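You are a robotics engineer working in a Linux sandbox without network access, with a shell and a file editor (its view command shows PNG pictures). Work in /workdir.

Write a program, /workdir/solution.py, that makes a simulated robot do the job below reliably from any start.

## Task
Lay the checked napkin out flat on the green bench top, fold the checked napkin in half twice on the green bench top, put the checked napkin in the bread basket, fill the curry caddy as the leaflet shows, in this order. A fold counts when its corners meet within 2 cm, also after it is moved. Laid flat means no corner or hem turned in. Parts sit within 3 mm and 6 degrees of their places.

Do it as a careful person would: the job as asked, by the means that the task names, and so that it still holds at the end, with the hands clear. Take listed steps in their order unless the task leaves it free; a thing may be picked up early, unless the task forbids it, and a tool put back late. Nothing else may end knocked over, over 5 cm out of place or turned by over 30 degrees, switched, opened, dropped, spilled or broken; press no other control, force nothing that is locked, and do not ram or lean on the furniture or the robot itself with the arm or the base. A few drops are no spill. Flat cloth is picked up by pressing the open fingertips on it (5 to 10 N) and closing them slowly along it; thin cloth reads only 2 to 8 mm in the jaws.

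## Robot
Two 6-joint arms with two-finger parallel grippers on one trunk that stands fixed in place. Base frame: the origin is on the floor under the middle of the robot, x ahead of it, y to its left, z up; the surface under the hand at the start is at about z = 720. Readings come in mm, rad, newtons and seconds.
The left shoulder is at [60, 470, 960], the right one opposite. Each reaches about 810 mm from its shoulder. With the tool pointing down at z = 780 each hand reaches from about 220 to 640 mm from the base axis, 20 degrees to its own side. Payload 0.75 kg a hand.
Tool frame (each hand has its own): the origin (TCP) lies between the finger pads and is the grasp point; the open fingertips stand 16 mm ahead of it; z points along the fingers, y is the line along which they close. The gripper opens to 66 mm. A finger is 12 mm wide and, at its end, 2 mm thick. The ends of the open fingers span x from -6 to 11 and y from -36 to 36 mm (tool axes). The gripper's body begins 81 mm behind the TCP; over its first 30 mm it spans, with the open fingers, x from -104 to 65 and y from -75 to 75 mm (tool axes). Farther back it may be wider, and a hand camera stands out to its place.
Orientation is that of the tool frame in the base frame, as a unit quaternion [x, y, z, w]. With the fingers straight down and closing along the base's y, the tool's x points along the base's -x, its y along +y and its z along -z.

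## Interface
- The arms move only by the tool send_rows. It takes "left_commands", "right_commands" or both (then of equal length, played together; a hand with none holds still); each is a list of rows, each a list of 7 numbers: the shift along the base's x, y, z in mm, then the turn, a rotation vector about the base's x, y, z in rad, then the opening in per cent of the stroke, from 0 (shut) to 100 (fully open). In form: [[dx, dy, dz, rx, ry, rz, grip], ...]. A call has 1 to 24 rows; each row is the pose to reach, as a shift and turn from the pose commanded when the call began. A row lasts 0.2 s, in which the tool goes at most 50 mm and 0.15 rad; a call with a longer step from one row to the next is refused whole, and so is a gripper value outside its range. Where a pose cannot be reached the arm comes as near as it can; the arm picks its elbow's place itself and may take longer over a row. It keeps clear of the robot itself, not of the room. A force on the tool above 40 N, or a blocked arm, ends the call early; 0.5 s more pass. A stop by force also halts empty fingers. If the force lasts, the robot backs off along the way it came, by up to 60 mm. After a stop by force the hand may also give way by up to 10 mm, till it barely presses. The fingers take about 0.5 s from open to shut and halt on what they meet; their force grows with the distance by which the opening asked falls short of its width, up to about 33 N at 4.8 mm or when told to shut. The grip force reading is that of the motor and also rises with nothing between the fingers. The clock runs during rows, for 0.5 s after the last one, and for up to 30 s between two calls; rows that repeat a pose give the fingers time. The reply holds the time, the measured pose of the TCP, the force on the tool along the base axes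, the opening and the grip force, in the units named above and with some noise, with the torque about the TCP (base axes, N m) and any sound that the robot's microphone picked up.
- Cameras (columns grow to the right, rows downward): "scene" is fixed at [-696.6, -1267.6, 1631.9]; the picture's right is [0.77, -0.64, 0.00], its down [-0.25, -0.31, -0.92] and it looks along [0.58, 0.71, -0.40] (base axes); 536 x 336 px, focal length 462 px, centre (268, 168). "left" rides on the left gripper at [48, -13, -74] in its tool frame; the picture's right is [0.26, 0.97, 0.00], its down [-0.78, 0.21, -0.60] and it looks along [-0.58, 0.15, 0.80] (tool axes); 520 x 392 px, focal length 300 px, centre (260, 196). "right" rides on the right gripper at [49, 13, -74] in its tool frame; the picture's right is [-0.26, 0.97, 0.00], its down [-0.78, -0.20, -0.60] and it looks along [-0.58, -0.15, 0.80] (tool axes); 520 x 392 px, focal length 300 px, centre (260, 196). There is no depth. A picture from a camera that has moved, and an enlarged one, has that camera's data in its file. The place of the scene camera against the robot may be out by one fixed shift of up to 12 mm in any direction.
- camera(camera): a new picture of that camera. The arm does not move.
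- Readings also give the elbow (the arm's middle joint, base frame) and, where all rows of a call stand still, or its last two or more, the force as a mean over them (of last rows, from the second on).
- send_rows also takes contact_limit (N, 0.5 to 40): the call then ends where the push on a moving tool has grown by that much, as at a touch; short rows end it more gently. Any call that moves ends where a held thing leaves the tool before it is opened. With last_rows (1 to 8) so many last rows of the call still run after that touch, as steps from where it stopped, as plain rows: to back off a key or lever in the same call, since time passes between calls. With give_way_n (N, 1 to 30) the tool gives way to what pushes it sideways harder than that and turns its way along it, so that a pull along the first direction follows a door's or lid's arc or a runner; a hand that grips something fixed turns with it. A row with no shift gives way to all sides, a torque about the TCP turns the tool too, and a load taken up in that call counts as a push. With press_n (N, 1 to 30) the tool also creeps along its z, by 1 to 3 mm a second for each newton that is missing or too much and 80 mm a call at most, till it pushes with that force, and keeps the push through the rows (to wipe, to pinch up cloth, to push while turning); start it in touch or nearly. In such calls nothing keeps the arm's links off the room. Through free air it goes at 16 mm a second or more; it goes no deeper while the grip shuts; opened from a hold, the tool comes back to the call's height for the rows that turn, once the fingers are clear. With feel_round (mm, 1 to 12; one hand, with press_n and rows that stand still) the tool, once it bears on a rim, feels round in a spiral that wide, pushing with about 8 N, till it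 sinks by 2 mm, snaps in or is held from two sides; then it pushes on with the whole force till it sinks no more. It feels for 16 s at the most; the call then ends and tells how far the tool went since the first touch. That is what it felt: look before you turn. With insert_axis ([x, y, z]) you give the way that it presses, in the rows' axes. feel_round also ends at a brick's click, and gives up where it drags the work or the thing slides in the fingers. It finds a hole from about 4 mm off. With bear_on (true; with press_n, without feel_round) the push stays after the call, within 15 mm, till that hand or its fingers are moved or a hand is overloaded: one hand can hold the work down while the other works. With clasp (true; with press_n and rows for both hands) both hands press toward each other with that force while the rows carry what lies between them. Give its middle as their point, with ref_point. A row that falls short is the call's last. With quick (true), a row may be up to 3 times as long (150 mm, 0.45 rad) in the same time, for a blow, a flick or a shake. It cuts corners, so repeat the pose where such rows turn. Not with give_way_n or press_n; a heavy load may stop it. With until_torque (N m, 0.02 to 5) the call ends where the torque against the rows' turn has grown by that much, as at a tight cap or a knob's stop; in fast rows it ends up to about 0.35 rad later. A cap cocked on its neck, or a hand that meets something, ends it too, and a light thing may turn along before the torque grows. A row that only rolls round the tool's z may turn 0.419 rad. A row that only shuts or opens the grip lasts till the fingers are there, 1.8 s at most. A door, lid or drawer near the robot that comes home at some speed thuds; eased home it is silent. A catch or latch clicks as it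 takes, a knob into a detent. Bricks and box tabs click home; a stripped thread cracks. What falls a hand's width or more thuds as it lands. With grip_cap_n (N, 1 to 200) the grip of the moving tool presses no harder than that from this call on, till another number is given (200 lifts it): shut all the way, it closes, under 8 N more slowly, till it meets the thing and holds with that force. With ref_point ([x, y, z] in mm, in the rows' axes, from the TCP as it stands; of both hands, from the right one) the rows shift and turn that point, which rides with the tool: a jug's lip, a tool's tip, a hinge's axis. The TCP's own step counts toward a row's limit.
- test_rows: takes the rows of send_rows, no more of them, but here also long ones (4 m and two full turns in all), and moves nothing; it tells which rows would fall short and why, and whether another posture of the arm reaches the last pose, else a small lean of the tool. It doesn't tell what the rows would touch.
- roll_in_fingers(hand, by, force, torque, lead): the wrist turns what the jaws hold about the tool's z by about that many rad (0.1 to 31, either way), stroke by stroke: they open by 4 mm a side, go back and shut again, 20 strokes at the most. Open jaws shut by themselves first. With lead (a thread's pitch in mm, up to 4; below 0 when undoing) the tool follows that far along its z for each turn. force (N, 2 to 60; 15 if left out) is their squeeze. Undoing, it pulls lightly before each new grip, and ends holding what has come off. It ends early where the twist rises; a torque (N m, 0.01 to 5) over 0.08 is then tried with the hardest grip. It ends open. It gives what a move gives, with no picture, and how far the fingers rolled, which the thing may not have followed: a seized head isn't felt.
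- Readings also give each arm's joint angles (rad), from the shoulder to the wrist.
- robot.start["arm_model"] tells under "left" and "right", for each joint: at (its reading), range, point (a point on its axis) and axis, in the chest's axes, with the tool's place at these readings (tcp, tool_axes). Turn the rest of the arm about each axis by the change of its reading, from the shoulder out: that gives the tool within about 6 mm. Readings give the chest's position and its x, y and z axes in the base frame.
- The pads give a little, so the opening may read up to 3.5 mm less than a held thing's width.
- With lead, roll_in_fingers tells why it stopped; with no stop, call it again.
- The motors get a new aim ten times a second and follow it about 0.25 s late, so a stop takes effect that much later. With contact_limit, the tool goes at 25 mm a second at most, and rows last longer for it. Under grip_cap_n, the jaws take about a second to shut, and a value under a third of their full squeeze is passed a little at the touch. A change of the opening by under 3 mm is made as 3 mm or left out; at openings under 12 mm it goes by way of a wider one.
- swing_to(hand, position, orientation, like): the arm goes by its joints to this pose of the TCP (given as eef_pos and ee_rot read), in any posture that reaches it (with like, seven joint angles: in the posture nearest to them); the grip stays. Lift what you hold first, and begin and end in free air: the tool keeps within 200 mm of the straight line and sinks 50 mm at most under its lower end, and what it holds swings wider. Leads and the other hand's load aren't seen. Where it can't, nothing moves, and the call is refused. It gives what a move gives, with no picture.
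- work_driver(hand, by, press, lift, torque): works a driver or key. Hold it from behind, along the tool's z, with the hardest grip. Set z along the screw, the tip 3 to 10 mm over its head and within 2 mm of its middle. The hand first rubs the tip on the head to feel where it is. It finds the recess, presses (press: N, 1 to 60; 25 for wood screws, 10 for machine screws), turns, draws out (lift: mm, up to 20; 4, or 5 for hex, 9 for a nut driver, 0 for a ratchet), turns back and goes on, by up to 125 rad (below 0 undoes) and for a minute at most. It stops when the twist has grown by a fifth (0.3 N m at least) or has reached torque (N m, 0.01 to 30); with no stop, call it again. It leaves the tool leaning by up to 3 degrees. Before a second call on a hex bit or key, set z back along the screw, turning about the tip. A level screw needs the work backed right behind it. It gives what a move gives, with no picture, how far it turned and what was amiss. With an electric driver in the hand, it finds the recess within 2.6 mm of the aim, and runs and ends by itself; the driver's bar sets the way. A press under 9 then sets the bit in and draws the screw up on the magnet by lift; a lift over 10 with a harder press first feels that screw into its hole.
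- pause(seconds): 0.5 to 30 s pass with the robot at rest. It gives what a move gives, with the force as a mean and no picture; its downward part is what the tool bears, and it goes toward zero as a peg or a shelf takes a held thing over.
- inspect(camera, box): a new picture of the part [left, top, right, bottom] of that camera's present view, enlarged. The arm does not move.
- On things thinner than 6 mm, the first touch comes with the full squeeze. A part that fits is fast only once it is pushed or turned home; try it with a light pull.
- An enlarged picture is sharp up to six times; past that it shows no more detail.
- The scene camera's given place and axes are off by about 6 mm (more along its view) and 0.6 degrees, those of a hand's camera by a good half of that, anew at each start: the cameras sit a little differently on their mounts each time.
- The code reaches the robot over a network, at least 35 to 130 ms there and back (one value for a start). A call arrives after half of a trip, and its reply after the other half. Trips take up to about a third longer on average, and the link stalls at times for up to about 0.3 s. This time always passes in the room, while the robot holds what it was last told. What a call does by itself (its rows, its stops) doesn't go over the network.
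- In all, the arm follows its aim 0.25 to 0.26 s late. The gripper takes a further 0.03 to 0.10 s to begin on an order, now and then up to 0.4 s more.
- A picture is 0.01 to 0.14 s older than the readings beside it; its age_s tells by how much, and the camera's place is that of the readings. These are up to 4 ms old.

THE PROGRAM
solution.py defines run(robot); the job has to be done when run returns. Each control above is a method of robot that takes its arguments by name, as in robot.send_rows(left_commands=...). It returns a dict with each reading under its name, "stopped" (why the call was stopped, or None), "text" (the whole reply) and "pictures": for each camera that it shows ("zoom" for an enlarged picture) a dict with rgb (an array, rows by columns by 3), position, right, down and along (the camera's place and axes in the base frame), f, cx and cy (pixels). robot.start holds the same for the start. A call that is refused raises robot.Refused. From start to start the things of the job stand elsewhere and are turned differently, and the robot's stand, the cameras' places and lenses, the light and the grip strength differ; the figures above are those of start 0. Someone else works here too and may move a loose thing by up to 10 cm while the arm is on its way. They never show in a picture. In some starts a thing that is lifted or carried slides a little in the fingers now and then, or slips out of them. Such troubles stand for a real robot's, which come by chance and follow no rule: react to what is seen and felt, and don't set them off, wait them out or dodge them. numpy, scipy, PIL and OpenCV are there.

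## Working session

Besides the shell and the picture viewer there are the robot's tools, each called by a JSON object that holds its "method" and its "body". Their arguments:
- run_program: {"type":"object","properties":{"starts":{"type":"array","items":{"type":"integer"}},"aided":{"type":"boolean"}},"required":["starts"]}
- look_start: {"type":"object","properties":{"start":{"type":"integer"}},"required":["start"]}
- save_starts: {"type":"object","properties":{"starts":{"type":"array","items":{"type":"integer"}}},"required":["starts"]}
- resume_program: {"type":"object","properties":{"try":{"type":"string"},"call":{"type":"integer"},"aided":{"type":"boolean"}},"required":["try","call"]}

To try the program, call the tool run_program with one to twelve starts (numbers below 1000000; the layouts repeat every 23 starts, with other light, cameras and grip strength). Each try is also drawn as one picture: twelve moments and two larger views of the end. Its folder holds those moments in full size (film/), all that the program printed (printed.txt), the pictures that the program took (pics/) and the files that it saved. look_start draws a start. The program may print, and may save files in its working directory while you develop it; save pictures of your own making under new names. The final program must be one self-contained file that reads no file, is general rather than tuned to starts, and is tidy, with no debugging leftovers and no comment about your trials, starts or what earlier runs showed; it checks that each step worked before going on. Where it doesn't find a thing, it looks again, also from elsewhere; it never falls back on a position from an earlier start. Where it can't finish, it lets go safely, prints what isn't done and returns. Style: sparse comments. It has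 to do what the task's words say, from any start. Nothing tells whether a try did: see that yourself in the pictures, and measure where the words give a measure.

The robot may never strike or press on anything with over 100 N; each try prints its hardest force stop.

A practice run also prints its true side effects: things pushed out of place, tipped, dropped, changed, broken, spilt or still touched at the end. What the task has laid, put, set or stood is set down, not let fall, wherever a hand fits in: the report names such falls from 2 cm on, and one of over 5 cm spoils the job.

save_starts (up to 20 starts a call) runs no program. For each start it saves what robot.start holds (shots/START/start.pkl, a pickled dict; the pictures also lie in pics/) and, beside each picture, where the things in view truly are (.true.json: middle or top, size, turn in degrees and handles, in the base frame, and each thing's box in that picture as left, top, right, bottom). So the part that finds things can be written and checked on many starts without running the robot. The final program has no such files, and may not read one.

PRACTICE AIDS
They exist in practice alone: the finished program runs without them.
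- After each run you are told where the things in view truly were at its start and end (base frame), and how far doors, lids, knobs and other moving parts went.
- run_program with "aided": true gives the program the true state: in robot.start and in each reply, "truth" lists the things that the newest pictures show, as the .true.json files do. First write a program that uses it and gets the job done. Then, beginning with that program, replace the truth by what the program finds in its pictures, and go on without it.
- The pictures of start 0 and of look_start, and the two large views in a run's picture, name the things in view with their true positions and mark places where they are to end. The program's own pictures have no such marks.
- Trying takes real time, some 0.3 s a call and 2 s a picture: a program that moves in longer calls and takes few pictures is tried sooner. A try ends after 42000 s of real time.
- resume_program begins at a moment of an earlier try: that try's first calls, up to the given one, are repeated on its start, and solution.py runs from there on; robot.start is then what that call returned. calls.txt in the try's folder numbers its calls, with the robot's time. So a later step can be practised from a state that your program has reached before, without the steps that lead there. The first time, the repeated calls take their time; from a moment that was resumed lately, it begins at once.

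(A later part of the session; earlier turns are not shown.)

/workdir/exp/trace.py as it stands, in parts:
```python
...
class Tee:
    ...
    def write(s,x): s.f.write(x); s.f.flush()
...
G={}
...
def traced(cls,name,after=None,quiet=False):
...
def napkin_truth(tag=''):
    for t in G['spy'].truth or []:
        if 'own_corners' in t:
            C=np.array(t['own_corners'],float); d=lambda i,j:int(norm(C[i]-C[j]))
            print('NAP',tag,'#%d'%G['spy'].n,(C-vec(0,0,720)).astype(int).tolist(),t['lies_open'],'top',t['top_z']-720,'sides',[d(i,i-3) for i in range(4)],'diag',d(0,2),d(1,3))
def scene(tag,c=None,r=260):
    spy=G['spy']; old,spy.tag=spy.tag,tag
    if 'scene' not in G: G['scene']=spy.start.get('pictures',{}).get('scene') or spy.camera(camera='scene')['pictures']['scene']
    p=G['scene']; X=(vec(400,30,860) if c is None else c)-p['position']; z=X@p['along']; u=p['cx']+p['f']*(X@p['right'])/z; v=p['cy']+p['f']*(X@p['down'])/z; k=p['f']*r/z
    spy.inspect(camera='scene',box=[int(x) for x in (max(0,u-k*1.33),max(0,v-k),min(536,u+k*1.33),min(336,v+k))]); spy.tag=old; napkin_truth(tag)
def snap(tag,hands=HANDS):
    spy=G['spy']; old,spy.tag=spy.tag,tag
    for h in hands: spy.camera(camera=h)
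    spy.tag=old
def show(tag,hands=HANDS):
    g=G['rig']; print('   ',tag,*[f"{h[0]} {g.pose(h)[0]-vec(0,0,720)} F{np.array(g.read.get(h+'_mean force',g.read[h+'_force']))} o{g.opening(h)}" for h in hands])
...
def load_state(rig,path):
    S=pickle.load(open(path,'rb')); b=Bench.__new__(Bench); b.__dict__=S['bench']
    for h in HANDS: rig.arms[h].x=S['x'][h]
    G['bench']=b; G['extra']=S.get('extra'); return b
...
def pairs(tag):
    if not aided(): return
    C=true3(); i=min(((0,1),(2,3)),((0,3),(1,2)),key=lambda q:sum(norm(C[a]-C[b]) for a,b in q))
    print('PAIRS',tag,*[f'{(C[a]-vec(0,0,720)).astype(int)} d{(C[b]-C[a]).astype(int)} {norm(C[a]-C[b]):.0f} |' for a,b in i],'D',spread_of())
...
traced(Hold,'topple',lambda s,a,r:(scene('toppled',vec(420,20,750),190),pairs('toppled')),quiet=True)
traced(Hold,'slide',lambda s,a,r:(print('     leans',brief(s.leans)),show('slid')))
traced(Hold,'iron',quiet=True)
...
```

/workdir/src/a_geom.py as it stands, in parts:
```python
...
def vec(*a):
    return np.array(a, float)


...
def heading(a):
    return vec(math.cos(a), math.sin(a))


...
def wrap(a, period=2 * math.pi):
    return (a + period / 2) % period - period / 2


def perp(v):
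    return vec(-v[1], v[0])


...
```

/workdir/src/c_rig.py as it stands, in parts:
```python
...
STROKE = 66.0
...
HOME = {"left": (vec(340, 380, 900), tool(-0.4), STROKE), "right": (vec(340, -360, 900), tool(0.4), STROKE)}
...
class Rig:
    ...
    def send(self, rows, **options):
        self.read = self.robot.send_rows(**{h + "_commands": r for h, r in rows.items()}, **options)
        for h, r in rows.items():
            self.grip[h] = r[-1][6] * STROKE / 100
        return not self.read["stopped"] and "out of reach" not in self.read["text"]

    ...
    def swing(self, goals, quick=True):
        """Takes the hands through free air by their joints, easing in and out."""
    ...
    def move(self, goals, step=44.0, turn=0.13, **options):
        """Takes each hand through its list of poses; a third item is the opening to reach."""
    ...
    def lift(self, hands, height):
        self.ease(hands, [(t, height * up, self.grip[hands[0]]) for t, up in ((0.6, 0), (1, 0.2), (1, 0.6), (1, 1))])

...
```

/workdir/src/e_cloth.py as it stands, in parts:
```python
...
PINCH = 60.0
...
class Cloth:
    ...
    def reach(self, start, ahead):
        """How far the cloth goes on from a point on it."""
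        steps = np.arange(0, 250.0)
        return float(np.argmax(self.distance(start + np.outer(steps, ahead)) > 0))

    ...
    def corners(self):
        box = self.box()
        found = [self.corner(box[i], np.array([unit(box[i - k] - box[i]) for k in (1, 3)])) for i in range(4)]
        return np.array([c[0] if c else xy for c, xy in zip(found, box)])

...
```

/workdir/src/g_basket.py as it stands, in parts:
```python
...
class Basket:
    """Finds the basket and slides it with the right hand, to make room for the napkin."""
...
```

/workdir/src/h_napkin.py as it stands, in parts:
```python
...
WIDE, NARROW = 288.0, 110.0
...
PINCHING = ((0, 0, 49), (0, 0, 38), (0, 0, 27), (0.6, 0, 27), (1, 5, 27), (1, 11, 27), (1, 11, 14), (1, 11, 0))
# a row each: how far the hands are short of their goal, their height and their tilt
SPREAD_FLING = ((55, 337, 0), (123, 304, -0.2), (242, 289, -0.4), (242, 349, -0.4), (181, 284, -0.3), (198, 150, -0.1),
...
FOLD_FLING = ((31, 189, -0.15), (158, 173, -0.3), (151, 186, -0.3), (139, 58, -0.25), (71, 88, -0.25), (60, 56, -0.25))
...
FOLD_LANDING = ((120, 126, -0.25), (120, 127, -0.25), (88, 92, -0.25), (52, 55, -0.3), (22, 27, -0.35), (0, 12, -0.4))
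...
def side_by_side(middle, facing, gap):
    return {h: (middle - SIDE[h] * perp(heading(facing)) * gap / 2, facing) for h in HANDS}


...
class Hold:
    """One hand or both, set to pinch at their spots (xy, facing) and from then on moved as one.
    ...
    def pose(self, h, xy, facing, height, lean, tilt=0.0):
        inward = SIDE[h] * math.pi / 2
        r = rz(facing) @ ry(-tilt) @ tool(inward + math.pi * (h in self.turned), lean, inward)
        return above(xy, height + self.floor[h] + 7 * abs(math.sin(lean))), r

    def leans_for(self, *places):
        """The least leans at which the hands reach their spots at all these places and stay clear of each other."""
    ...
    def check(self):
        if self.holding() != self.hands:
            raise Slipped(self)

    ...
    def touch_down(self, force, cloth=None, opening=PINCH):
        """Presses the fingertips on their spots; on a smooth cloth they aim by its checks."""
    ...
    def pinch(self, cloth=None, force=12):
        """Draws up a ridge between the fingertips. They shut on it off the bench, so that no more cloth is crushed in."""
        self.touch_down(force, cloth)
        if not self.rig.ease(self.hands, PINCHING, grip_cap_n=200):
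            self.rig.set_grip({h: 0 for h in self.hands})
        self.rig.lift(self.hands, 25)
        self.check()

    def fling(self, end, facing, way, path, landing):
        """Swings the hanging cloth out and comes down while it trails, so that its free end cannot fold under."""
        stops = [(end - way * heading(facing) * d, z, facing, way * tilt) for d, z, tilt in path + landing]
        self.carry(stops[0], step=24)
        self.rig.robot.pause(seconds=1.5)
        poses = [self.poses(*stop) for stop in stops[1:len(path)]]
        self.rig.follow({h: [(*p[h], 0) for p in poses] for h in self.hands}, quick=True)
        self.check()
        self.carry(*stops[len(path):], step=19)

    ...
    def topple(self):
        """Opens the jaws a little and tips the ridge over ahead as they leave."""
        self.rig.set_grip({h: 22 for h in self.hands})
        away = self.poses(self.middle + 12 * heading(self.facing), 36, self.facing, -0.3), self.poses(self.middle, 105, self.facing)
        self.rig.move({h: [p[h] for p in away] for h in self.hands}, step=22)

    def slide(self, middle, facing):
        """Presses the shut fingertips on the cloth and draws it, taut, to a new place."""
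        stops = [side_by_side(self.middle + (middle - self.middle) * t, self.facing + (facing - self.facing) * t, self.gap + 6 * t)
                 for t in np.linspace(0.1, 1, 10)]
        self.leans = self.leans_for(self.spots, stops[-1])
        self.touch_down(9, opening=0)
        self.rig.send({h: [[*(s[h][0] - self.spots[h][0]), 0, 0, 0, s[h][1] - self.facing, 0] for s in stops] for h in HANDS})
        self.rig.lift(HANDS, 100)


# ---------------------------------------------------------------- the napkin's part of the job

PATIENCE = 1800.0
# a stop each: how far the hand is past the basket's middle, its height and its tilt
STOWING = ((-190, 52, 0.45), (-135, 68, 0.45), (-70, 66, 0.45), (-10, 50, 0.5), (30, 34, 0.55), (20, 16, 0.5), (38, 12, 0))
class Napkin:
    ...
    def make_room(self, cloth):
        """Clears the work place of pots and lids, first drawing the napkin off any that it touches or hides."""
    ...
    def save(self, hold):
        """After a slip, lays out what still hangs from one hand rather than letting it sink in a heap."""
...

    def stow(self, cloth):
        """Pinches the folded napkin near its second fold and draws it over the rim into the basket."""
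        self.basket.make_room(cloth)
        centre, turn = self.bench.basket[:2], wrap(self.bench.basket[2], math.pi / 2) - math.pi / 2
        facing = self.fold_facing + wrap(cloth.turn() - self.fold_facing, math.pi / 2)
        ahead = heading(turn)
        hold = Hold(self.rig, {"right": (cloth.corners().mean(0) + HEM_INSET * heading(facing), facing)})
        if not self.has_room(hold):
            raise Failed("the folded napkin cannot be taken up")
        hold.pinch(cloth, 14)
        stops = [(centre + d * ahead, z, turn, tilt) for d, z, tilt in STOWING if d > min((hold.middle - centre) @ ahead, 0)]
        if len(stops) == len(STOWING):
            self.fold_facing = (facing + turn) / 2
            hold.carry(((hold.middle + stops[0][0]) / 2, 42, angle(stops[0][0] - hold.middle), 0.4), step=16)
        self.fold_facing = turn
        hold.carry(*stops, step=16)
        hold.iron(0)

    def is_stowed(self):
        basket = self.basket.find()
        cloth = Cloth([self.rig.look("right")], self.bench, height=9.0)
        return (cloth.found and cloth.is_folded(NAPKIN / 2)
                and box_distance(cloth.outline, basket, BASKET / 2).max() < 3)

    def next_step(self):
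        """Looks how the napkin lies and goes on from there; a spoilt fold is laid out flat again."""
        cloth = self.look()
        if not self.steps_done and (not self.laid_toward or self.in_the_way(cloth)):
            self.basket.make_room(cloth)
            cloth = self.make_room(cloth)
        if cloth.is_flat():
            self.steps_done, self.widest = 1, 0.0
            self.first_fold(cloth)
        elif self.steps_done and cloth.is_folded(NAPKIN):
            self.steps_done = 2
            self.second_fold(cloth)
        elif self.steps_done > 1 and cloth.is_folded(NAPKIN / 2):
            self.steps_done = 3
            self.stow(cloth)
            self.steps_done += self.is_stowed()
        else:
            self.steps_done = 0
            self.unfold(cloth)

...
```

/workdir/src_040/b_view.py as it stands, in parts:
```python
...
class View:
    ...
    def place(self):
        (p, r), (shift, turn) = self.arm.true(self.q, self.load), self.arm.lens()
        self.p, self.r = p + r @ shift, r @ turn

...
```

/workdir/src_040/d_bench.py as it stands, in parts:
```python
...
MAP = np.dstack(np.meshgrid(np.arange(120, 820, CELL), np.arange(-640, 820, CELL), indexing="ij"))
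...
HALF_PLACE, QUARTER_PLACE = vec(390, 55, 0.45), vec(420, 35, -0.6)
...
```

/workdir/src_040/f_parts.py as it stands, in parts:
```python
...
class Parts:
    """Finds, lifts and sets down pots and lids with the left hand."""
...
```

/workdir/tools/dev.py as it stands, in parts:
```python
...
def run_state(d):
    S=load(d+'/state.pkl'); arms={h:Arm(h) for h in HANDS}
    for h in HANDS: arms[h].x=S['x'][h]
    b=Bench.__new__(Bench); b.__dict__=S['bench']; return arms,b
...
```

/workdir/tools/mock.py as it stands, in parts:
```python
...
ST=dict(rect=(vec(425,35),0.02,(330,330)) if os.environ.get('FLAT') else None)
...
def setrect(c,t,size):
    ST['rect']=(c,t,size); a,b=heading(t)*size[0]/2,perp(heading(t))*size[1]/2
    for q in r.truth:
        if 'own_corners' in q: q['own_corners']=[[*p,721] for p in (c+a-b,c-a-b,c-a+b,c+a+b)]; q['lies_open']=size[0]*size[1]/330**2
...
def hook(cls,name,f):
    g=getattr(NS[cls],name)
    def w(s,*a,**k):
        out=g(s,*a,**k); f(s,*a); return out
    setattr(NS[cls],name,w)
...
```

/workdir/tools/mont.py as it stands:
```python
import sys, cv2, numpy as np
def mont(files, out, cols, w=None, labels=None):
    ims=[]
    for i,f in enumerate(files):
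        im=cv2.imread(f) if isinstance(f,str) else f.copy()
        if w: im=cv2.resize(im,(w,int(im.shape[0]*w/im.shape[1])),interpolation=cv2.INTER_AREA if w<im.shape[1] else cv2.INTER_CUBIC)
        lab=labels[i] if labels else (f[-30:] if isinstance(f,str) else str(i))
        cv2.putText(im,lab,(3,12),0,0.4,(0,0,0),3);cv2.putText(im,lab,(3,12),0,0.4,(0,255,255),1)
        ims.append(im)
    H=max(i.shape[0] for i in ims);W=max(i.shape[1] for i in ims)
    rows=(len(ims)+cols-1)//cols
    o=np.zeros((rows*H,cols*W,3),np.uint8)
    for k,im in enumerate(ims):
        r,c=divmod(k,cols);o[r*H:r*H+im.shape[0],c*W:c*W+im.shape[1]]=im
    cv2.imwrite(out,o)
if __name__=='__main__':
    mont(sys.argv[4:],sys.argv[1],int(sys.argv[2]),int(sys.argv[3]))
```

```bash
cd /workdir; cat tools/sh.py tools/dev.py tools/chain.py | head -150; ls tools runs | tr '\n' ' '
```

```text
# sh.py run 'starts' 'regex on "cam tag"' cols w
import sys,re; sys.path.insert(0,'/workdir/tools')
from dev import *
ims=[];lab=[]
for s in sys.argv[2].split(','):
    d=glob.glob(f'/workdir/runs/{sys.argv[1]}_*start{s}')+glob.glob(f'/workdir/runs/{sys.argv[1]}_*start{s}_*')
    for p in load(d[0]+'/log.pkl'):
        name=f"{p['cam']} {p['tag']}"
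        if re.search(sys.argv[3],name):
            ims.append(cv2.resize(bgr(p),(520,392)) if p['cam']!='scene' else bgr(p)); lab.append(f"{s} {name} #{p['n']}")
print(len(ims)); mont(ims,'/workdir/view/a.png',int(sys.argv[4]),int(sys.argv[5]),lab)
import sys,pickle,glob,os,time,json
sys.path.insert(0,'/workdir/tools')
from mont import mont
for _f in sorted(glob.glob('/workdir/src/[a-z]_*.py')): exec(compile(open(_f).read(),_f,'exec'))
np.set_printoptions(precision=2,suppress=True,linewidth=200)
def truth_parts(truth):
    o={}
    for t in truth:
        n=t['name'].split()
        if n[-1] in('pot','lid'): o[n[-1],n[0]]=np.array(t['centre'][:2])
        if t['name']=='bread basket': o['basket']=np.r_[t['centre'][:2],math.radians(t['yaw'])]
        if n[-1]=='caddy':
            for k,c in enumerate(COLOURS): o['ring',c]=np.array(t['centre'][:2])+(k-1)*72*heading(math.radians(t['yaw']))
    return o
def bgr(p): return np.asarray(p['rgb'])[...,::-1].astype(np.uint8).copy()

def load(path):
    L=pickle.load(open(path,'rb'))
    for p in L:
        if 'jpg' in p: p['rgb']=cv2.imdecode(p.pop('jpg'),1)
    return L
def run_state(d):
    S=load(d+'/state.pkl'); arms={h:Arm(h) for h in HANDS}
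    for h in HANDS: arms[h].x=S['x'][h]
    b=Bench.__new__(Bench); b.__dict__=S['bench']; return arms,b
def looks(d):
    """(Cloth, napkin truth, zoom pic, views) of every Napkin.look picture pair"""
    arms,b=run_state(d); L=load(d+'/log.pkl'); out=[]
    for p,q in zip(L,L[1:]):
        if p['cam']=='left' and p['tag'].endswith('look') and p['f']<310 and q['f']>310 and q['cam']=='left':
            w=View(arms['left'],p); z=View(arms['left'],q,w.tint); T=[t for t in q['truth'] or [] if 'own_corners' in t]
            out.append((Cloth([z,w],b),T[0] if T else None,q,[z,w]))
    return out
# 2D chain: x = outward (trailing) direction. rows: (B,R,2) incl. start pose
import numpy as np
def sim(rows,L,n,lag,c=1.45,kq=0.,mu=.3,T=None,dt=.0005,record=False):
    B,R,_=rows.shape; l=(L/n)[None]; T=T or (R-1)*.2+.55
    X=np.repeat(rows[None,:,0,0],n+1,0).astype(float); Z=rows[None,:,0,1]-l*np.arange(n+1)[:,None]; U=np.zeros_like(X); W=np.zeros_like(X)
    f1=rows[:,0].astype(float).copy(); f2=f1.copy(); first=np.full(B,np.nan); first2=first.copy(); worst=np.full(B,9.); tt=first.copy(); rec=[]; far=np.full(B,-1e9)
    w=np.ones((n+1,1)); w[0]=0; w[-1]=2
    for k in range(int(T/dt)):
        t=k*dt/.2; i=min(int(t),R-2); s=min(t-i,1); cmd=rows[:,i]*(1-s)+rows[:,i+1]*s
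        f1+=(cmd-f1)*(dt/lag)[:,None]; f2+=(f1-f2)*(dt/lag)[:,None]
        if np.any(kq):
            tx,tz=np.gradient(X,axis=0),np.gradient(Z,axis=0); d=np.sqrt(tx*tx+tz*tz)+1e-6; nx,nz=-tz/d,tx/d; vn=U*nx+W*nz; f=kq*1e-3*abs(vn)*vn*dt; U=U-f*nx; W=W-f*nz
        U*=1-c*dt; W=W*(1-c*dt)-9810*dt; x=X+U*dt; z=Z+W*dt; x[0]=f2[:,0]; z[0]=f2[:,1]
        for o in (0,1):
            a,b=slice(o,n,2),slice(o+1,n+1,2); dx=x[b]-x[a]; dz=z[b]-z[a]; d=np.sqrt(dx*dx+dz*dz); e=(d-l)/d/(w[a]+w[b]); dx*=e; dz*=e
            x[a]+=dx*w[a]; z[a]+=dz*w[a]; x[b]-=dx*w[b]; z[b]-=dz*w[b]
        pen=np.maximum(-z,0); z+=pen; x-=np.clip(x-X,-mu*pen,mu*pen)
        U=(x-X)/dt; W=(z-Z)/dt; X,Z=x,z
        if k%4==0:
            ang=np.arctan2(X[-1]-X[-2],Z[-2]-Z[-1]); hit=np.isnan(first)&(Z.min(0)<.01); first[hit]=ang[hit]; first2[hit]=np.arctan2(X[-1]-X[-4],Z[-4]-Z[-1])[hit]; tt[hit]=k*dt; far=np.maximum(far,X.max(0)); dx=X[-1]-X[0]; worst=np.where(np.isnan(first),worst,np.minimum(worst,(dx+Z[0]-L)-.22*np.minimum(dx,Z[0])))
        if record and k%int(.05/dt)==0: rec.append((X.copy(),Z.copy()))
    back=np.maximum(X[:-1]-X[1:],0).sum(0)
    return dict(first=first,first3=first2,t=tt,tip=X[-1],hand=f2,back=back,worst=worst,far=far,rec=rec,slack=L-(np.hypot(X[-1]-X[0],Z[0])))
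def draw(r,j,path,x0=150):
    import cv2
    im=np.full((400,700,3),255,np.uint8); cv2.line(im,(0,380),(700,380),(0,128,0))
    for k,(X,Z) in enumerate(r['rec']):
        col=tuple(int(v) for v in cv2.applyColorMap(np.uint8([[k*255//len(r['rec'])]]),cv2.COLORMAP_JET)[0,0])
        cv2.polylines(im,[np.c_[X[:,j]-x0,380-Z[:,j]].astype(np.int32)],False,col,1,cv2.LINE_AA)
    return im
runs: 003_start2 004_start2 004_start3 004_start4 005_start1 005_start5 006_start0 006_start1 006_start10 006_start11 006_start2 006_start3 006_start4 006_start5 006_start6 006_start7 006_start8 006_start9 007_start10 007_start11 007_start2 007_start3 007_start5 007_start8 008_start10 008_start11 008_start2 008_start3 008_start5 008_start8 009_start0 009_start11 009_start2 009_start3 009_start5 009_start8 009_start9 010_start8 011_start8 012_start8 013_start8 014_start8 015_start8 016_start0 017_start0 017_start1 017_start10 017_start2 017_start4 017_start7 018_start1 018_start10 018_start2 018_start4 018_start7 018_start9 019_start0 019_start1 019_start10 019_start11 019_start2 019_start3 019_start4 019_start5 019_start6 019_start7 019_start8 019_start9 020_start12 020_start13 020_start14 020_start15 020_start16 020_start17 020_start18 020_start19 020_start20 020_start21 020_start22 020_start3 021_start8 022_start8 023_start8 024_start8 025_start8 026_start8 027_start8 028_start8 029_start11 029_start12 029_start13 029_start14 029_start15 029_start16 029_start17 029_start18 029_start19 029_start20 029_start21 029_start22 030_start8 031_start0 031_start1 031_start10 031_start13 031_start2 031_start3 031_start4 031_start5 031_start6 031_start7 031_start8 031_start9 032_start8 033_start8 034_start12 034_start13 034_start14 034_start15 034_start16 034_start17 034_start18 034_start19 034_start20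 034_start21 034_start22 034_start5 035_start8 036_start8 037_start8 038_start8 039_start8 040_start8 041_start8 042_start8  tools: big.py caddy.py chain.py dev.py evcal.py layouts.py lk.py mock.py mont.py optfling.py optfling2.py ov.py rect.py rel.py seq.py sh.py sub.py weave.py 
```

```bash
cd /workdir; python3 tools/sh.py 042 8 'up|flung|relift|landed|toppled' 3 520
```

```text
8
```

View /workdir/view/a.png

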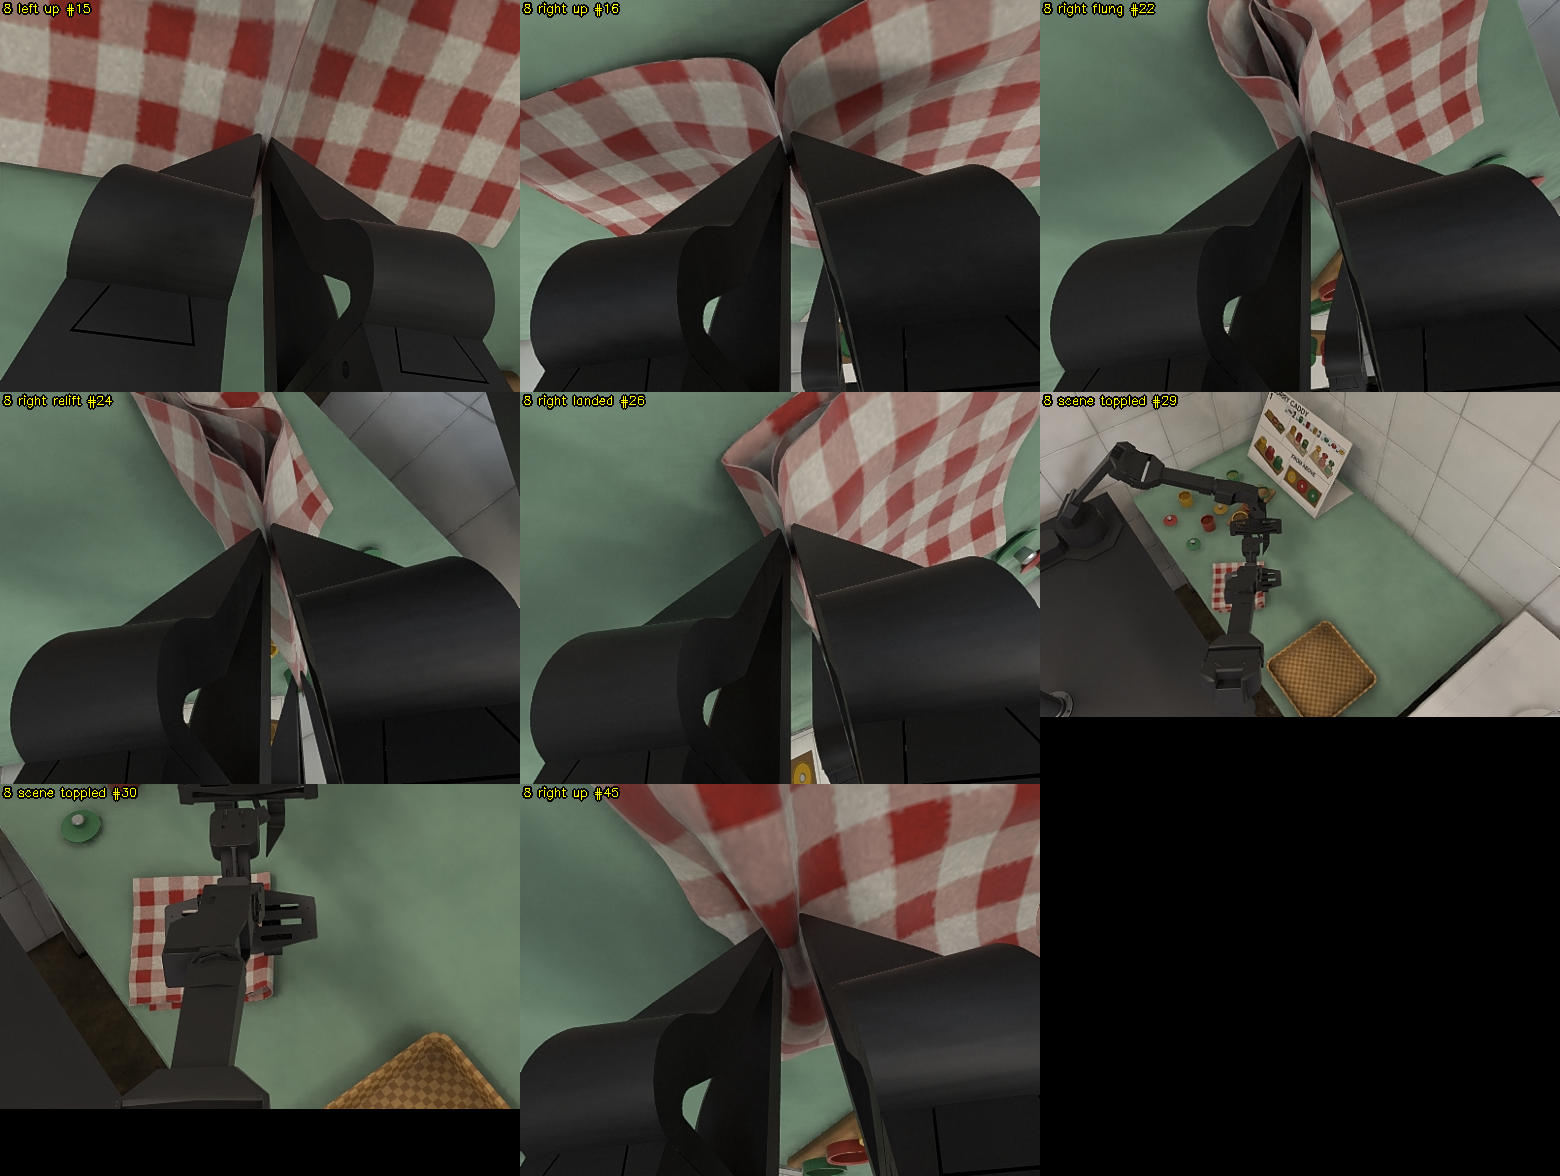

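```bash
cd /workdir; cp -r src src_042; python3 - <<'E'
import re
p='src/h_napkin.py'; s=open(p).read()
s=s.replace('''    def fling(self, end''','''    def scoop(self):
        """Takes a folded edge from beyond it: one finger slides under the fold as the other comes down on it."""
        (h, (edge, facing)), = self.spots.items()

        def at(past, height, opening):
            xy = edge + heading(facing) * (past - opening / 2 * math.cos(SCOOP_TILT))
            return (*self.pose(h, xy, facing, height - opening / 2 * math.sin(SCOOP_TILT), self.leans[h], SCOOP_TILT), opening)

        self.rig.swing({h: at(40, 100, 46), "left": HOME["left"]})
        self.rig.move({h: [at(25, 35, 46), at(16, 12, 46), at(12, 3, 46)]}, step=25)
        self.rig.move({h: [at(*row) for row in SCOOPING]}, grip_cap_n=200)
        self.check()

    def fling(self, end''')
s=s.replace('''# a row each: how far the hands are short''','''SCOOP_TILT = -0.72
# a row each: how far the lower finger is past the edge, its height and the opening
SCOOPING = ((6, 1.5, 46), (1, 1.5, 40), (-4, 1.5, 33), (-9, 1.5, 26), (-13, 1.5, 20), (-16, 1.5, 14), (-16, 1.5, 14), (-18, 5, 0), (-18, 5, 0))
# a row each: how far the hands are short''')
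a=s.index('    def stow(self'); b=s.index('    def is_stowed')
s=s[:a]+'''    def stow(self, cloth):
        """Slides the folded napkin square before the basket, takes it by its second fold and draws it over the rim."""
        self.basket.make_room(cloth)
        centre, turn = self.bench.basket[:2], wrap(self.bench.basket[2], math.pi / 2) - math.pi / 2
        self.fold_facing += wrap(cloth.turn() - self.fold_facing, math.pi / 2)
        start, facing, ahead = cloth.corners().mean(0), self.fold_facing, heading(turn)
        if abs(turn - facing) > 0.15 or abs((start - centre) @ perp(ahead)) > 25:
            across = wrap(facing + (turn - facing) / 2, math.pi / 4) - (turn - facing) / 2
            Hold(self.rig, side_by_side(start, across, 125)).slide(vec(centre[0], self.work[1] + 30), across + turn - facing)
            self.fold_facing = turn
            return False
        hold = Hold(self.rig, {"right": (start + cloth.reach(start, heading(facing)) * heading(facing), facing)})
        hold.scoop()
        hold.carry((hold.middle + 15 * ahead, 30, turn, -0.6), *[(centre + d * ahead, z, turn, tilt) for d, z, tilt in STOWING], step=16)
        hold.topple()
        return True

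'''+s[b:]
s=s.replace('''            self.stow(cloth)
            self.steps_done += self.is_stowed()''','''            self.steps_done += self.stow(cloth) and self.is_stowed()''')
s=re.sub(r'STOWING = .*',"STOWING = ((-150, 48, -0.55), (-90, 48, -0.55), (20, 42, -0.55), (86, 38, -0.5), (70, 16, -0.25))",s)
open(p,'w').write(s)
E
cat > exp/t17.py <<'E'
def st(tag,hands=('right',)):
    show(tag); snap(tag,hands); pairs(tag); napkin_truth(tag)
_carry=Hold.carry
def carry(s,*stops,**k):
    if len(stops)==len(STOWING)+1 and k.get('step')==16:
        for tag,part in (('lifted',stops[:1]),('rim',stops[1:3]),('far',stops[3:5]),('down',stops[5:])):
            _carry(s,*part,**k); snap(tag,['right']); pairs(tag); show(tag,['right'])
        return
    _carry(s,*stops,**k)
Hold.carry=carry
traced(Hold,'scoop',lambda s,a,r:(show('scooped',s.hands),snap('scooped',s.hands),pairs('scooped'),scene('scooped',vec(400,0,740),150)))
def second_fold(self,cloth):
    start, across = cloth.corners().mean(0), wrap(cloth.turn() + math.pi / 2, math.pi)
    facing = across - math.pi / 2
    hold = Hold(self.rig, side_by_side(start, facing, NARROW), ["left"])
    hold.pinch(cloth, 14)
    end, turn = QUARTER_PLACE[:2], QUARTER_PLACE[2]
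    self.fold_facing = turn
    hold.carry((start, 90, facing), step=24); st('z90')
    hold.carry((start, 140, facing), step=24); st('z140')
    hold.carry((start, 190, facing), step=24); st('z190')
    hold.carry(*[(start + (end - start) * t, 190, facing + (turn - facing) * t) for t in (0.25, 0.5, 0.75,1)], step=24, turn=0.09); st('turned')
    hold.fling(end, turn, 1, FOLD_FLING, FOLD_LANDING[3:])
    hold.carry((end-60*heading(turn),100,turn),(end-100*heading(turn),190,turn),step=24); st('rehung')
    hold.gap+=8; hold.carry((end-100*heading(turn),190,turn)); st('stretched')
    hold.fling(end, turn, 1, FOLD_FLING, FOLD_LANDING[3:])
    hold.topple()
Napkin.second_fold=second_fold
def body(rig):
    spy=G['spy']
    bench=load_state(rig,'/workdir/runs/041_start8/state.pkl')
    parts=Parts(rig,bench); basket=Basket(rig,bench); nap=Napkin(rig,bench,parts,basket); nap.laid_toward=1; nap.steps_done=2
    for k in range(3):
        print('STEP',k,spy.n)
        try: nap.next_step()
        except Slipped as e: print('SLIPPED'); nap.save(*e.args)
        if nap.steps_done in (0,4): break
    napkin_truth('end'); pairs('end')
E
./build.sh t17; sed -n 1,200p tools/mock.py | head -90
```

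```text
1950 solution.py
# dry run of solution.py against a kinematic stand-in (catches crashes, refusals, unreachable rows)
import sys,os,runpy,copy
sys.path.insert(0,'/workdir/tools')
from dev import *
S=int(sys.argv[1]); d=f'/tmp/mock_start{S}'; os.makedirs(d,exist_ok=True); os.chdir(d)
L=pickle.load(open(f'/workdir/runs/006_start{S}/log.pkl','rb')); cal=pickle.load(open('/workdir/cal006.pkl','rb'))[S]
arms={h:Arm(h) for h in HANDS}
for h in HANDS: arms[h].x=cal[h]
srcs=[(View(arms[p['cam']],p),p) for p in L if p['cam']!='scene' and p['f']<301]
class Robot:
    class Refused(Exception): pass
    def __init__(s):
        s.start=pickle.load(open(f'/workdir/shots/{S}/start.pkl','rb'))
        s.truth=copy.deepcopy(L[-1]['truth']); T={}
        for p in L:
            for t in p['truth'] or []: T[t['name']]=copy.deepcopy(t)
        s.truth=list(T.values()); s.start['truth']=s.truth
        s.cmd={h:(np.array(s.start[h+'_eef_pos'],float),tool(0)) for h in HANDS}; s.g={h:66. for h in HANDS}; s.t=0; s.shut=0; s.cap=0; s.w=46
        if os.environ.get('FLAT'):
            for t in s.truth:
                if 'own_corners' in t: t['own_corners']=[[590,-128,721],[269,-121,721],[270,207,721],[584,189,721]]
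    def reply(s,text=''):
        r=dict(time_s=s.t,stopped=None,text=text,truth=s.truth,pictures={})
        for h in HANDS:
            r.update({h+'_eef_pos':list(s.cmd[h][0]),h+'_ee_rot':list(Rotation.from_matrix(s.cmd[h][1]).as_quat()),h+'_force':[0,0,0],h+'_mean force':[0,0,0],h+'_moment':[0,0,0],h+'_opening':max(s.width(h),s.g[h]),h+'_grasp_force':33.})
        return r
    def width(s,h): return 2. if not s.cap or s.cap>100 else 8. if h=='right' else s.w
    def send_rows(s,**k):
        s.cap=k.get('grip_cap_n',s.cap)
        if k.get('grip_cap_n')==30: s.w=46. if s.g['left']>50 else 13.
        for h in HANDS:
            rows=k.get(h+'_commands')
            if rows is None: continue
            R=np.array(rows,float); assert 1<=len(R)<=24 and R.shape[1]==7 and np.isfinite(R).all()
            D=np.diff(np.vstack([np.zeros(6),R[:,:6]]),axis=0); m=3 if k.get('quick') else 1
            assert np.linalg.norm(D[:,:3],axis=1).max()<=50*m and np.linalg.norm(D[:,3:],axis=1).max()<=.15*m+.002 and R[:,6].min()>=0 and R[:,6].max()<=100,R
            p0,r0=s.cmd[h]
            for row in R:
                p,r=p0+row[:3],rot(row[3:6])@r0
                q=ik(h,p,r)
                if (q<LOW+.02).any() or (q>HIGH-.02).any() or q[2]<.33 or q[4]<.2: print('MOCK near limit',h,p,ik(h,p,r),[f.name for f in __import__('traceback').extract_stack()[-9:-4]],file=sys.stderr)
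            if k.get('press_n'): p=p.copy(); p[2]=736
            s.cmd[h]=p,r; s.g[h]=R[-1,6]*.66; n=len(R)
        s.t+=n*.2+.5
        return s.reply()
    def pause(s,seconds): s.t+=seconds; return s.reply()
    def camera(s,camera): return s.inspect(camera,None)
    def inspect(s,camera,box):
        if camera=='scene': return dict(pictures={'scene':s.start['pictures']['scene']},truth=s.truth,stopped=None,text='')
        h=camera; p,r=s.cmd[h]; m=arms[h].mount; c=r@m[1]
        z=1 if box is None else 520/(box[2]-box[0]); b=box or [0,0]
        pic=dict(position=p+r@m[0],right=c[:,0],down=c[:,1],along=c[:,2],f=300.2*z,cx=(260-b[0])*z,cy=(196-b[1])*z,rgb=np.zeros((392,520,3),np.uint8))
        v=View(arms[h],pic); uv=np.dstack(np.meshgrid(np.arange(520.),np.arange(392.))); xy=v.onto(uv,8)
        w,q=min(srcs,key=lambda a:norm(a[0].p-v.p)+600*norm(a[0].r[:,2]-v.r[:,2]) if norm(a[0].p-v.p)<30 else 1000+norm(a[0].onto(vec(260,150))-xy[150,260])-a[0].p[2]*.7+900)
        pic['rgb']=np.asarray(q['rgb']) if norm(w.p-v.p)<25 and box is None else sample(np.asarray(q['rgb']),w.pixels(xy,8)).astype(np.uint8)
        return dict(pictures={h if box is None else 'zoom':pic},truth=s.truth,stopped=None,text='')
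r=Robot(); NS={}; exec(compile(open('/workdir/solution.py').read(),'solution.py','exec'),NS)
def tolerant(cls,name):
    f=getattr(NS[cls],name)
    def w(*a,**k):
        try: return f(*a,**k)
        except NS['Failed'] as e: print('MOCK ignores',e)
    setattr(NS[cls],name,w)
for c in (('Basket','slide'),('Parts','seat'),('Parts','move_aside'))[:3]: tolerant(*c)
ST=dict(rect=(vec(425,35),0.02,(330,330)) if os.environ.get('FLAT') else None)
if os.environ.get('HALF'): ST['rect']=(HALF_PLACE[:2],HALF_PLACE[2],(165,330))
def setrect(c,t,size):
    ST['rect']=(c,t,size); a,b=heading(t)*size[0]/2,perp(heading(t))*size[1]/2
    for q in r.truth:
        if 'own_corners' in q: q['own_corners']=[[*p,721] for p in (c+a-b,c-a-b,c-a+b,c+a+b)]; q['lies_open']=size[0]*size[1]/330**2
class Fake:
    def __init__(s):
        g=np.dstack(np.meshgrid(np.arange(0,900.),np.arange(-600,700.))); c,t,size=ST['rect']; u=(g-c)@rz(t)[:2,:2]+np.array(size)/2
        s.m=((u>0)&(u<size)).all(2); s.a=s.m*(.2+.45*(((u-5)%35.4)<17.7).sum(2)); s.free=np.ones(s.m.shape)
    def pixels(s,xy,h=0): return np.asarray(xy)-(0,-600)
    def onto(s,uv,h=0): return uv+(0,-600)
    def mask(s,k): return s.m
_ci=NS['Cloth'].__init__
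NS['Cloth'].__init__=lambda s,views,*a,**k:_ci(s,[Fake()] if ST['rect'] else views,*a,**k)
def hook(cls,name,f):
    g=getattr(NS[cls],name)
    def w(s,*a,**k):
        out=g(s,*a,**k); f(s,*a); return out
    setattr(NS[cls],name,w)
hook('Hold','iron',lambda s,way:setrect(s.middle-vec(way*100,0),0.02,(330,330)))
hook('Hold','topple',lambda s:setrect(s.middle-61*heading(s.facing),s.facing+.01,(165,165 if s.turned else 330)))
hook('Hold','slide',lambda s,*a:setrect(HALF_PLACE[:2],HALF_PLACE[2],(165,330)))
hook('Napkin','stow',lambda s,*a:setrect(s.bench.basket[:2],0,(165,165)))
_fi=NS['Basket'].find
def fi(s):
```

```bash
cd /workdir; python3 - <<'E'
p='src/h_napkin.py'; s=open(p).read()
s=s.replace('''            across = wrap(facing + (turn - facing) / 2, math.pi / 4) - (turn - facing) / 2
            Hold(self.rig, side_by_side(start, across, 125)).slide(vec(centre[0], self.work[1] + 30), across + turn - facing)
''','''            half = (turn - facing) / 2
            Hold(self.rig, side_by_side(start, -half, 125)).slide(vec(centre[0], self.work[1] + 30), half)
''')
open(p,'w').write(s)
p='tools/mock.py'; s=open(p).read()
s=s.replace("hook('Hold','topple',lambda s:setrect(s.middle-61*heading(s.facing),s.facing+.01,(165,165 if s.turned else 330)))","hook('Hold','topple',lambda s:setrect(s.middle-61*heading(s.facing),s.facing+.01,(165,165 if s.turned or len(s.hands)==1 else 330)))")
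s=s.replace("hook('Hold','slide',lambda s,*a:setrect(HALF_PLACE[:2],HALF_PLACE[2],(165,330)))","hook('Hold','slide',lambda s,m,f:setrect(m,ST['rect'][1]+f-s.facing,ST['rect'][2]))")
s=s.replace("hook('Napkin','stow',lambda s,*a:setrect(s.bench.basket[:2],0,(165,165)))\n","")
open(p,'w').write(s)
E
tail -8 tools/mock.py; ./build.sh t17; HALF=1 python3 tools/mock.py 8 2>&1 | tail; grep -v "PAIRS\|NAP" /tmp/mock_start8/log.txt | cut -c1-200
```

```text
def sl(s,goal,*a,**k): _sl(s,goal,*a,**k); s.bench.basket=goal; ST['slid']=1
NS['Basket'].slide=sl
_mr=NS['Napkin'].make_room; _iw=NS['Napkin'].in_the_way
def mr(s,c):
    c=_mr(s,c); ST['room']=1; return c
NS['Napkin'].make_room=mr
NS['Napkin'].in_the_way=lambda s,c:[] if ST['rect'] or ST.get('room') else _iw(s,c)
NS['run'](r); print('mock time',r.t,file=sys.stderr)
1950 solution.py
EXCEPTION
mock time 75.90000000000005
STEP 0 0
 look #0-3 t=2 () -> Cloth(0.49)
     seen [[243, 168], [387, -131], [537, -58], [393, 241]] box [167. 332.] lengths [166.9 166.9 331.8 332. ] bite 26.3 D [118, 149, 211, 213, 214, 268]
  weave_shift #6-6 t=5 (_ [439.6  78.9] -1.12) -> [-13.5  -9.4]
  weave_shift #7-7 t=5 (_ [340.5  31. ] -1.12) -> [-16.5  -4.1]
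    touch l [415.8  77.3   5.1] F[0 0 0] o60.0 r [323.    8.9   0.6] F[0 0 0] o60.0
     M [0, 0, 0] [0, 0, 0]
     spots {left:([439.6  78.9] -1.12) right:([340.5  31. ] -1.12)} leans {left:0.35 right:0.30} floor {left:0.69 right:-3.52}
    up l [424.3  68.   63.8] F[0 0 0] o2.0 r [330.8  23.9  61.5] F[0 0 0] o2.0
    z90 l [441.6  81.3  93.1] F[0 0 0] o2.0 r [343.2  29.2  88.7] F[0 0 0] o2.0
    z140 l [434.4  74.3 143.3] F[0 0 0] o2.0 r [334.4  33.9 138.6] F[0 0 0] o2.0
    z190 l [442.3  82.7 186.4] F[0 0 0] o2.0 r [346.   27.4 188.6] F[0 0 0] o2.0
    turned l [451.3  80.2 197.7] F[0 0 0] o2.0 r [388.5 -11.2 186.1] F[0 0 0] o2.0
    landed l [449.8  79.3  20. ] F[0 0 0] o2.0 r [389.4  -8.9  13.1] F[0 0 0] o2.0
    rehung l [364.6 137.4 191.7] F[0 0 0] o2.0 r [302.9  49.2 195.8] F[0 0 0] o2.0
    stretched l [375.2 140.7 190.4] F[0 0 0] o2.0 r [307.9  40.  185.7] F[0 0 0] o2.0
    landed l [452.2  82.8  20. ] F[0 0 0] o2.0 r [387.2 -12.1  13.1] F[0 0 0] o2.0
STEP 1 39
 look #39-43 t=37 () -> Cloth(0.25)
     seen [[254, 46], [392, -46], [485, 92], [347, 185]] box [166.7 166.7] lengths [166.2 166.2 166.7 166.7] bite 3.6 D [165, 165, 165, 165, 233, 233]
  find #43-45 t=39 () -> [ 388.7 -247.7    0. ]
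   find #51-54 t=48 () -> [ 389.2 -243.6    0. ]
   find #60-63 t=57 () -> [ 389.2 -243.4    0. ]
   find #69-72 t=67 () -> [ 389.3 -243.3    0. ]
   find #78-81 t=76 () -> [ 389.3 -243.4    0. ]
  slide #45-81 t=76 ([ 388.7 -309.9   -0. ] Cloth(0.25)) -> EXC
MOCK ignores the basket could not be slid to its place
  slide #81-81 t=76 ([388.7  50. ] -0.49) -> EXC
     leans None
    slid l [368.7  60.2 464. ] F[0 0 0] o66.0 r [ 372.1 -233.   324.6] F[0 0 0] o66.0
 stow #43-81 t=76 (Cloth(0.25)) -> EXC
Traceback (most recent call last):
  File "solution.py", line 1878, in run
    try: body(rig)
         ~~~~^^^^^
  File "solution.py", line 1947, in body
    try: nap.next_step()
         ~~~~~~~~~~~~~^^
  File "solution.py", line 1741, in next_step
    self.steps_done += self.stow(cloth) and self.is_stowed()
                       ~~~~~~~~~^^^^^^^
  File "solution.py", line 1844, in w
    try: r=f(self,*a,**k); return r
           ~^^^^^^^^^^^^^
  File "solution.py", line 1712, in stow
    Hold(self.rig, side_by_side(start, -half, 125)).slide(vec(centre[0], self.work[1] + 30), half)
    ~~~~~~~~~~~~~~~~~~~~~~~~~~~~~~~~~~~~~~~~~~~~~~~~~~~~~^^^^^^^^^^^^^^^^^^^^^^^^^^^^^^^^^^^^^^^^^
  File "/workdir/tools/mock.py", line 83, in w
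    out=g(s,*a,**k); f(s,*a); return out
  File "solution.py", line 1844, in w
    try: r=f(self,*a,**k); return r
           ~^^^^^^^^^^^^^
  File "solution.py", line 1474, in slide
    self.touch_down(9, opening=0)
    ~~~~~~~~~~~~~~~^^^^^^^^^^^^^^
  File "solution.py", line 1405, in touch_down
    raise Failed("the napkin is out of reach")
Failed: the napkin is out of reach
END t=76 real 3
```

```bash
cd /workdir; python3 - <<'E'
p='src/h_napkin.py'; s=open(p).read()
s=s.replace('''            half = (turn - facing) / 2
            Hold(self.rig, side_by_side(start, -half, 125)).slide(vec(centre[0], self.work[1] + 30), half)
''','''            Hold(self.rig, {"right": (start, facing)}).slide(vec(centre[0], self.work[1] + 40), turn)
''')
a=s.index('    def slide(self, middle'); b=s.index('# ---------------------------------------------------------------- the napkin\'s part')
s=s[:a]+'''    def slide(self, middle, facing):
        """Presses two fingertips or two shut hands on the cloth and draws it to a new place."""
        stops = [side_by_side(self.middle + (middle - self.middle) * t, self.facing + (facing - self.facing) * t,
                              self.gap * (1 + 0.025 * t)) for t in np.linspace(0.1, 1, 10)]
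        self.leans = self.leans_for(self.spots, stops[-1])
        opening = 0 if self.gap else PINCH
        self.touch_down(9, opening=opening)
        self.rig.send({h: [[*(s[h][0] - self.spots[h][0]), 0, 0, 0, s[h][1] - self.facing, opening * 100 / STROKE] for s in stops]
                       for h in self.hands})
        self.rig.lift(self.hands, 100)


'''+s[b:]
open(p,'w').write(s)
E
sed -i "s/show('slid')/show('slid',s.hands)/" exp/trace.py
./build.sh t17; HALF=1 python3 tools/mock.py 8 2>&1 | tail; grep -v "PAIRS\|NAP" /tmp/mock_start8/log.txt | cut -c1-200 | tail -32
```

```text
1951 solution.py
EXCEPTION
mock time 75.90000000000005
  slide #81-81 t=76 ([388.7  60. ] -1.57) -> EXC
     leans None
    slid r [ 372.1 -233.   324.6] F[0 0 0] o66.0
 stow #43-81 t=76 (Cloth(0.25)) -> EXC
Traceback (most recent call last):
  File "solution.py", line 1879, in run
    try: body(rig)
         ~~~~^^^^^
  File "solution.py", line 1948, in body
    try: nap.next_step()
         ~~~~~~~~~~~~~^^
  File "solution.py", line 1742, in next_step
    self.steps_done += self.stow(cloth) and self.is_stowed()
                       ~~~~~~~~~^^^^^^^
  File "solution.py", line 1845, in w
    try: r=f(self,*a,**k); return r
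           ~^^^^^^^^^^^^^
  File "solution.py", line 1713, in stow
    Hold(self.rig, {"right": (start, facing)}).slide(vec(centre[0], self.work[1] + 40), turn)
    ~~~~~~~~~~~~~~~~~~~~~~~~~~~~~~~~~~~~~~~~~~~~~~~~^^^^^^^^^^^^^^^^^^^^^^^^^^^^^^^^^^^^^^^^^
  File "/workdir/tools/mock.py", line 83, in w
    out=g(s,*a,**k); f(s,*a); return out
  File "solution.py", line 1845, in w
    try: r=f(self,*a,**k); return r
           ~^^^^^^^^^^^^^
  File "solution.py", line 1475, in slide
    self.touch_down(9, opening=opening)
    ~~~~~~~~~~~~~~~^^^^^^^^^^^^^^^^^^^^
  File "solution.py", line 1405, in touch_down
    raise Failed("the napkin is out of reach")
Failed: the napkin is out of reach
END t=76 real 2
```

```bash
cd /workdir; cat > /tmp/w.py <<'E'
import sys; sys.path.insert(0,'/workdir/tools')
from dev import *
for s in range(23):
    for r in ('034','031','029'):
        d=f'/workdir/runs/{r}_start{s}'
        if os.path.exists(d+'/state.pkl'):
            a,b=run_state(d); ys=MAP[0,:,1][b.to_wall[0]>0]
            print(s,r,'wall',ys.min(),ys.max(),'work',b.work,'front',b.front,'basket',b.basket); break
E
python3 /tmp/w.py; python3 - <<'E'
import cv2,numpy as np
ims=[cv2.imread(f'/workdir/shots/{s}/pics/000_scene.png') for s in (0,8,7,12)]
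cv2.imwrite('/workdir/view/a.png',np.vstack([np.hstack(ims[:2]),np.hstack(ims[2:])]))
E
```

```text
0 031 wall -512.0 644.0 work [395. -45.] front 160.0 basket [ 424.12 -370.94    1.56]
1 031 wall -512.0 644.0 work [420.  20.] front 248.0 basket [ 425.03 -309.07    0.01]
2 031 wall -464.0 696.0 work [395.  20.] front 200.0 basket [ 489.4  -312.79    1.53]
3 031 wall -508.0 644.0 work [395.  20.] front 200.0 basket [ 372.61 -126.35    1.83]
4 031 wall -512.0 644.0 work [420.  20.] front 248.0 basket [ 377.23 -123.51    1.8 ]
5 034 wall -520.0 636.0 work [395.  20.] front 164.0 basket [ 415.6  -307.65   -0.01]
6 031 wall -468.0 688.0 work [395.  20.] front 200.0 basket [ 441.14 -310.07    1.58]
7 031 wall -520.0 640.0 work [395. -55.] front 200.0 basket [ 371.15 -130.48    0.24]
8 031 wall -512.0 644.0 work [425.  20.] front 252.0 basket [ 391.06 -307.09   -0.02]
9 031 wall -508.0 648.0 work [425.  20.] front 256.0 basket [ 533.69 -324.27   -0.04]
10 031 wall -508.0 648.0 work [415.  10.] front 244.0 basket [ 516.5  -317.19    0.01]
11 029 wall -512.0 644.0 work [395.   0.] front 188.0 basket [ 439.36 -332.63    0.02]
12 034 wall -460.0 696.0 work [395.  20.] front 196.0 basket [ 386.39 -313.01    0.01]
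13 034 wall -512.0 644.0 work [420.  20.] front 248.0 basket [ 509.59 -307.14    1.53]
14 034 wall -464.0 692.0 work [395.  20.] front 196.0 basket [ 434.59 -308.02   -0.01]
15 034 wall -508.0 644.0 work [425.  20.] front 252.0 basket [ 395.19 -311.47   -0.02]
16 034 wall -516.0 640.0 work [425.  20.] front 252.0 basket [ 387.15 -307.08   -0.02]
17 034 wall -508.0 644.0 work [415.  20.] front 244.0 basket [ 425.65 -309.12   -0.02]
18 034 wall -412.0 740.0 work [420.  20.] front 248.0 basket [ 410.75 -308.55   -0.  ]
19 034 wall -516.0 636.0 work [415.  20.] front 244.0 basket [ 465.57 -309.73    1.45]
20 034 wall -512.0 644.0 work [395.  20.] front 192.0 basket [ 446.49 -310.54   -0.01]
21 034 wall -460.0 692.0 work [415.  20.] front 244.0 basket [ 402.4  -313.81    0.02]
22 034 wall -512.0 640.0 work [415.  15.] front 244.0 basket [ 426.74 -315.69    1.61]
```

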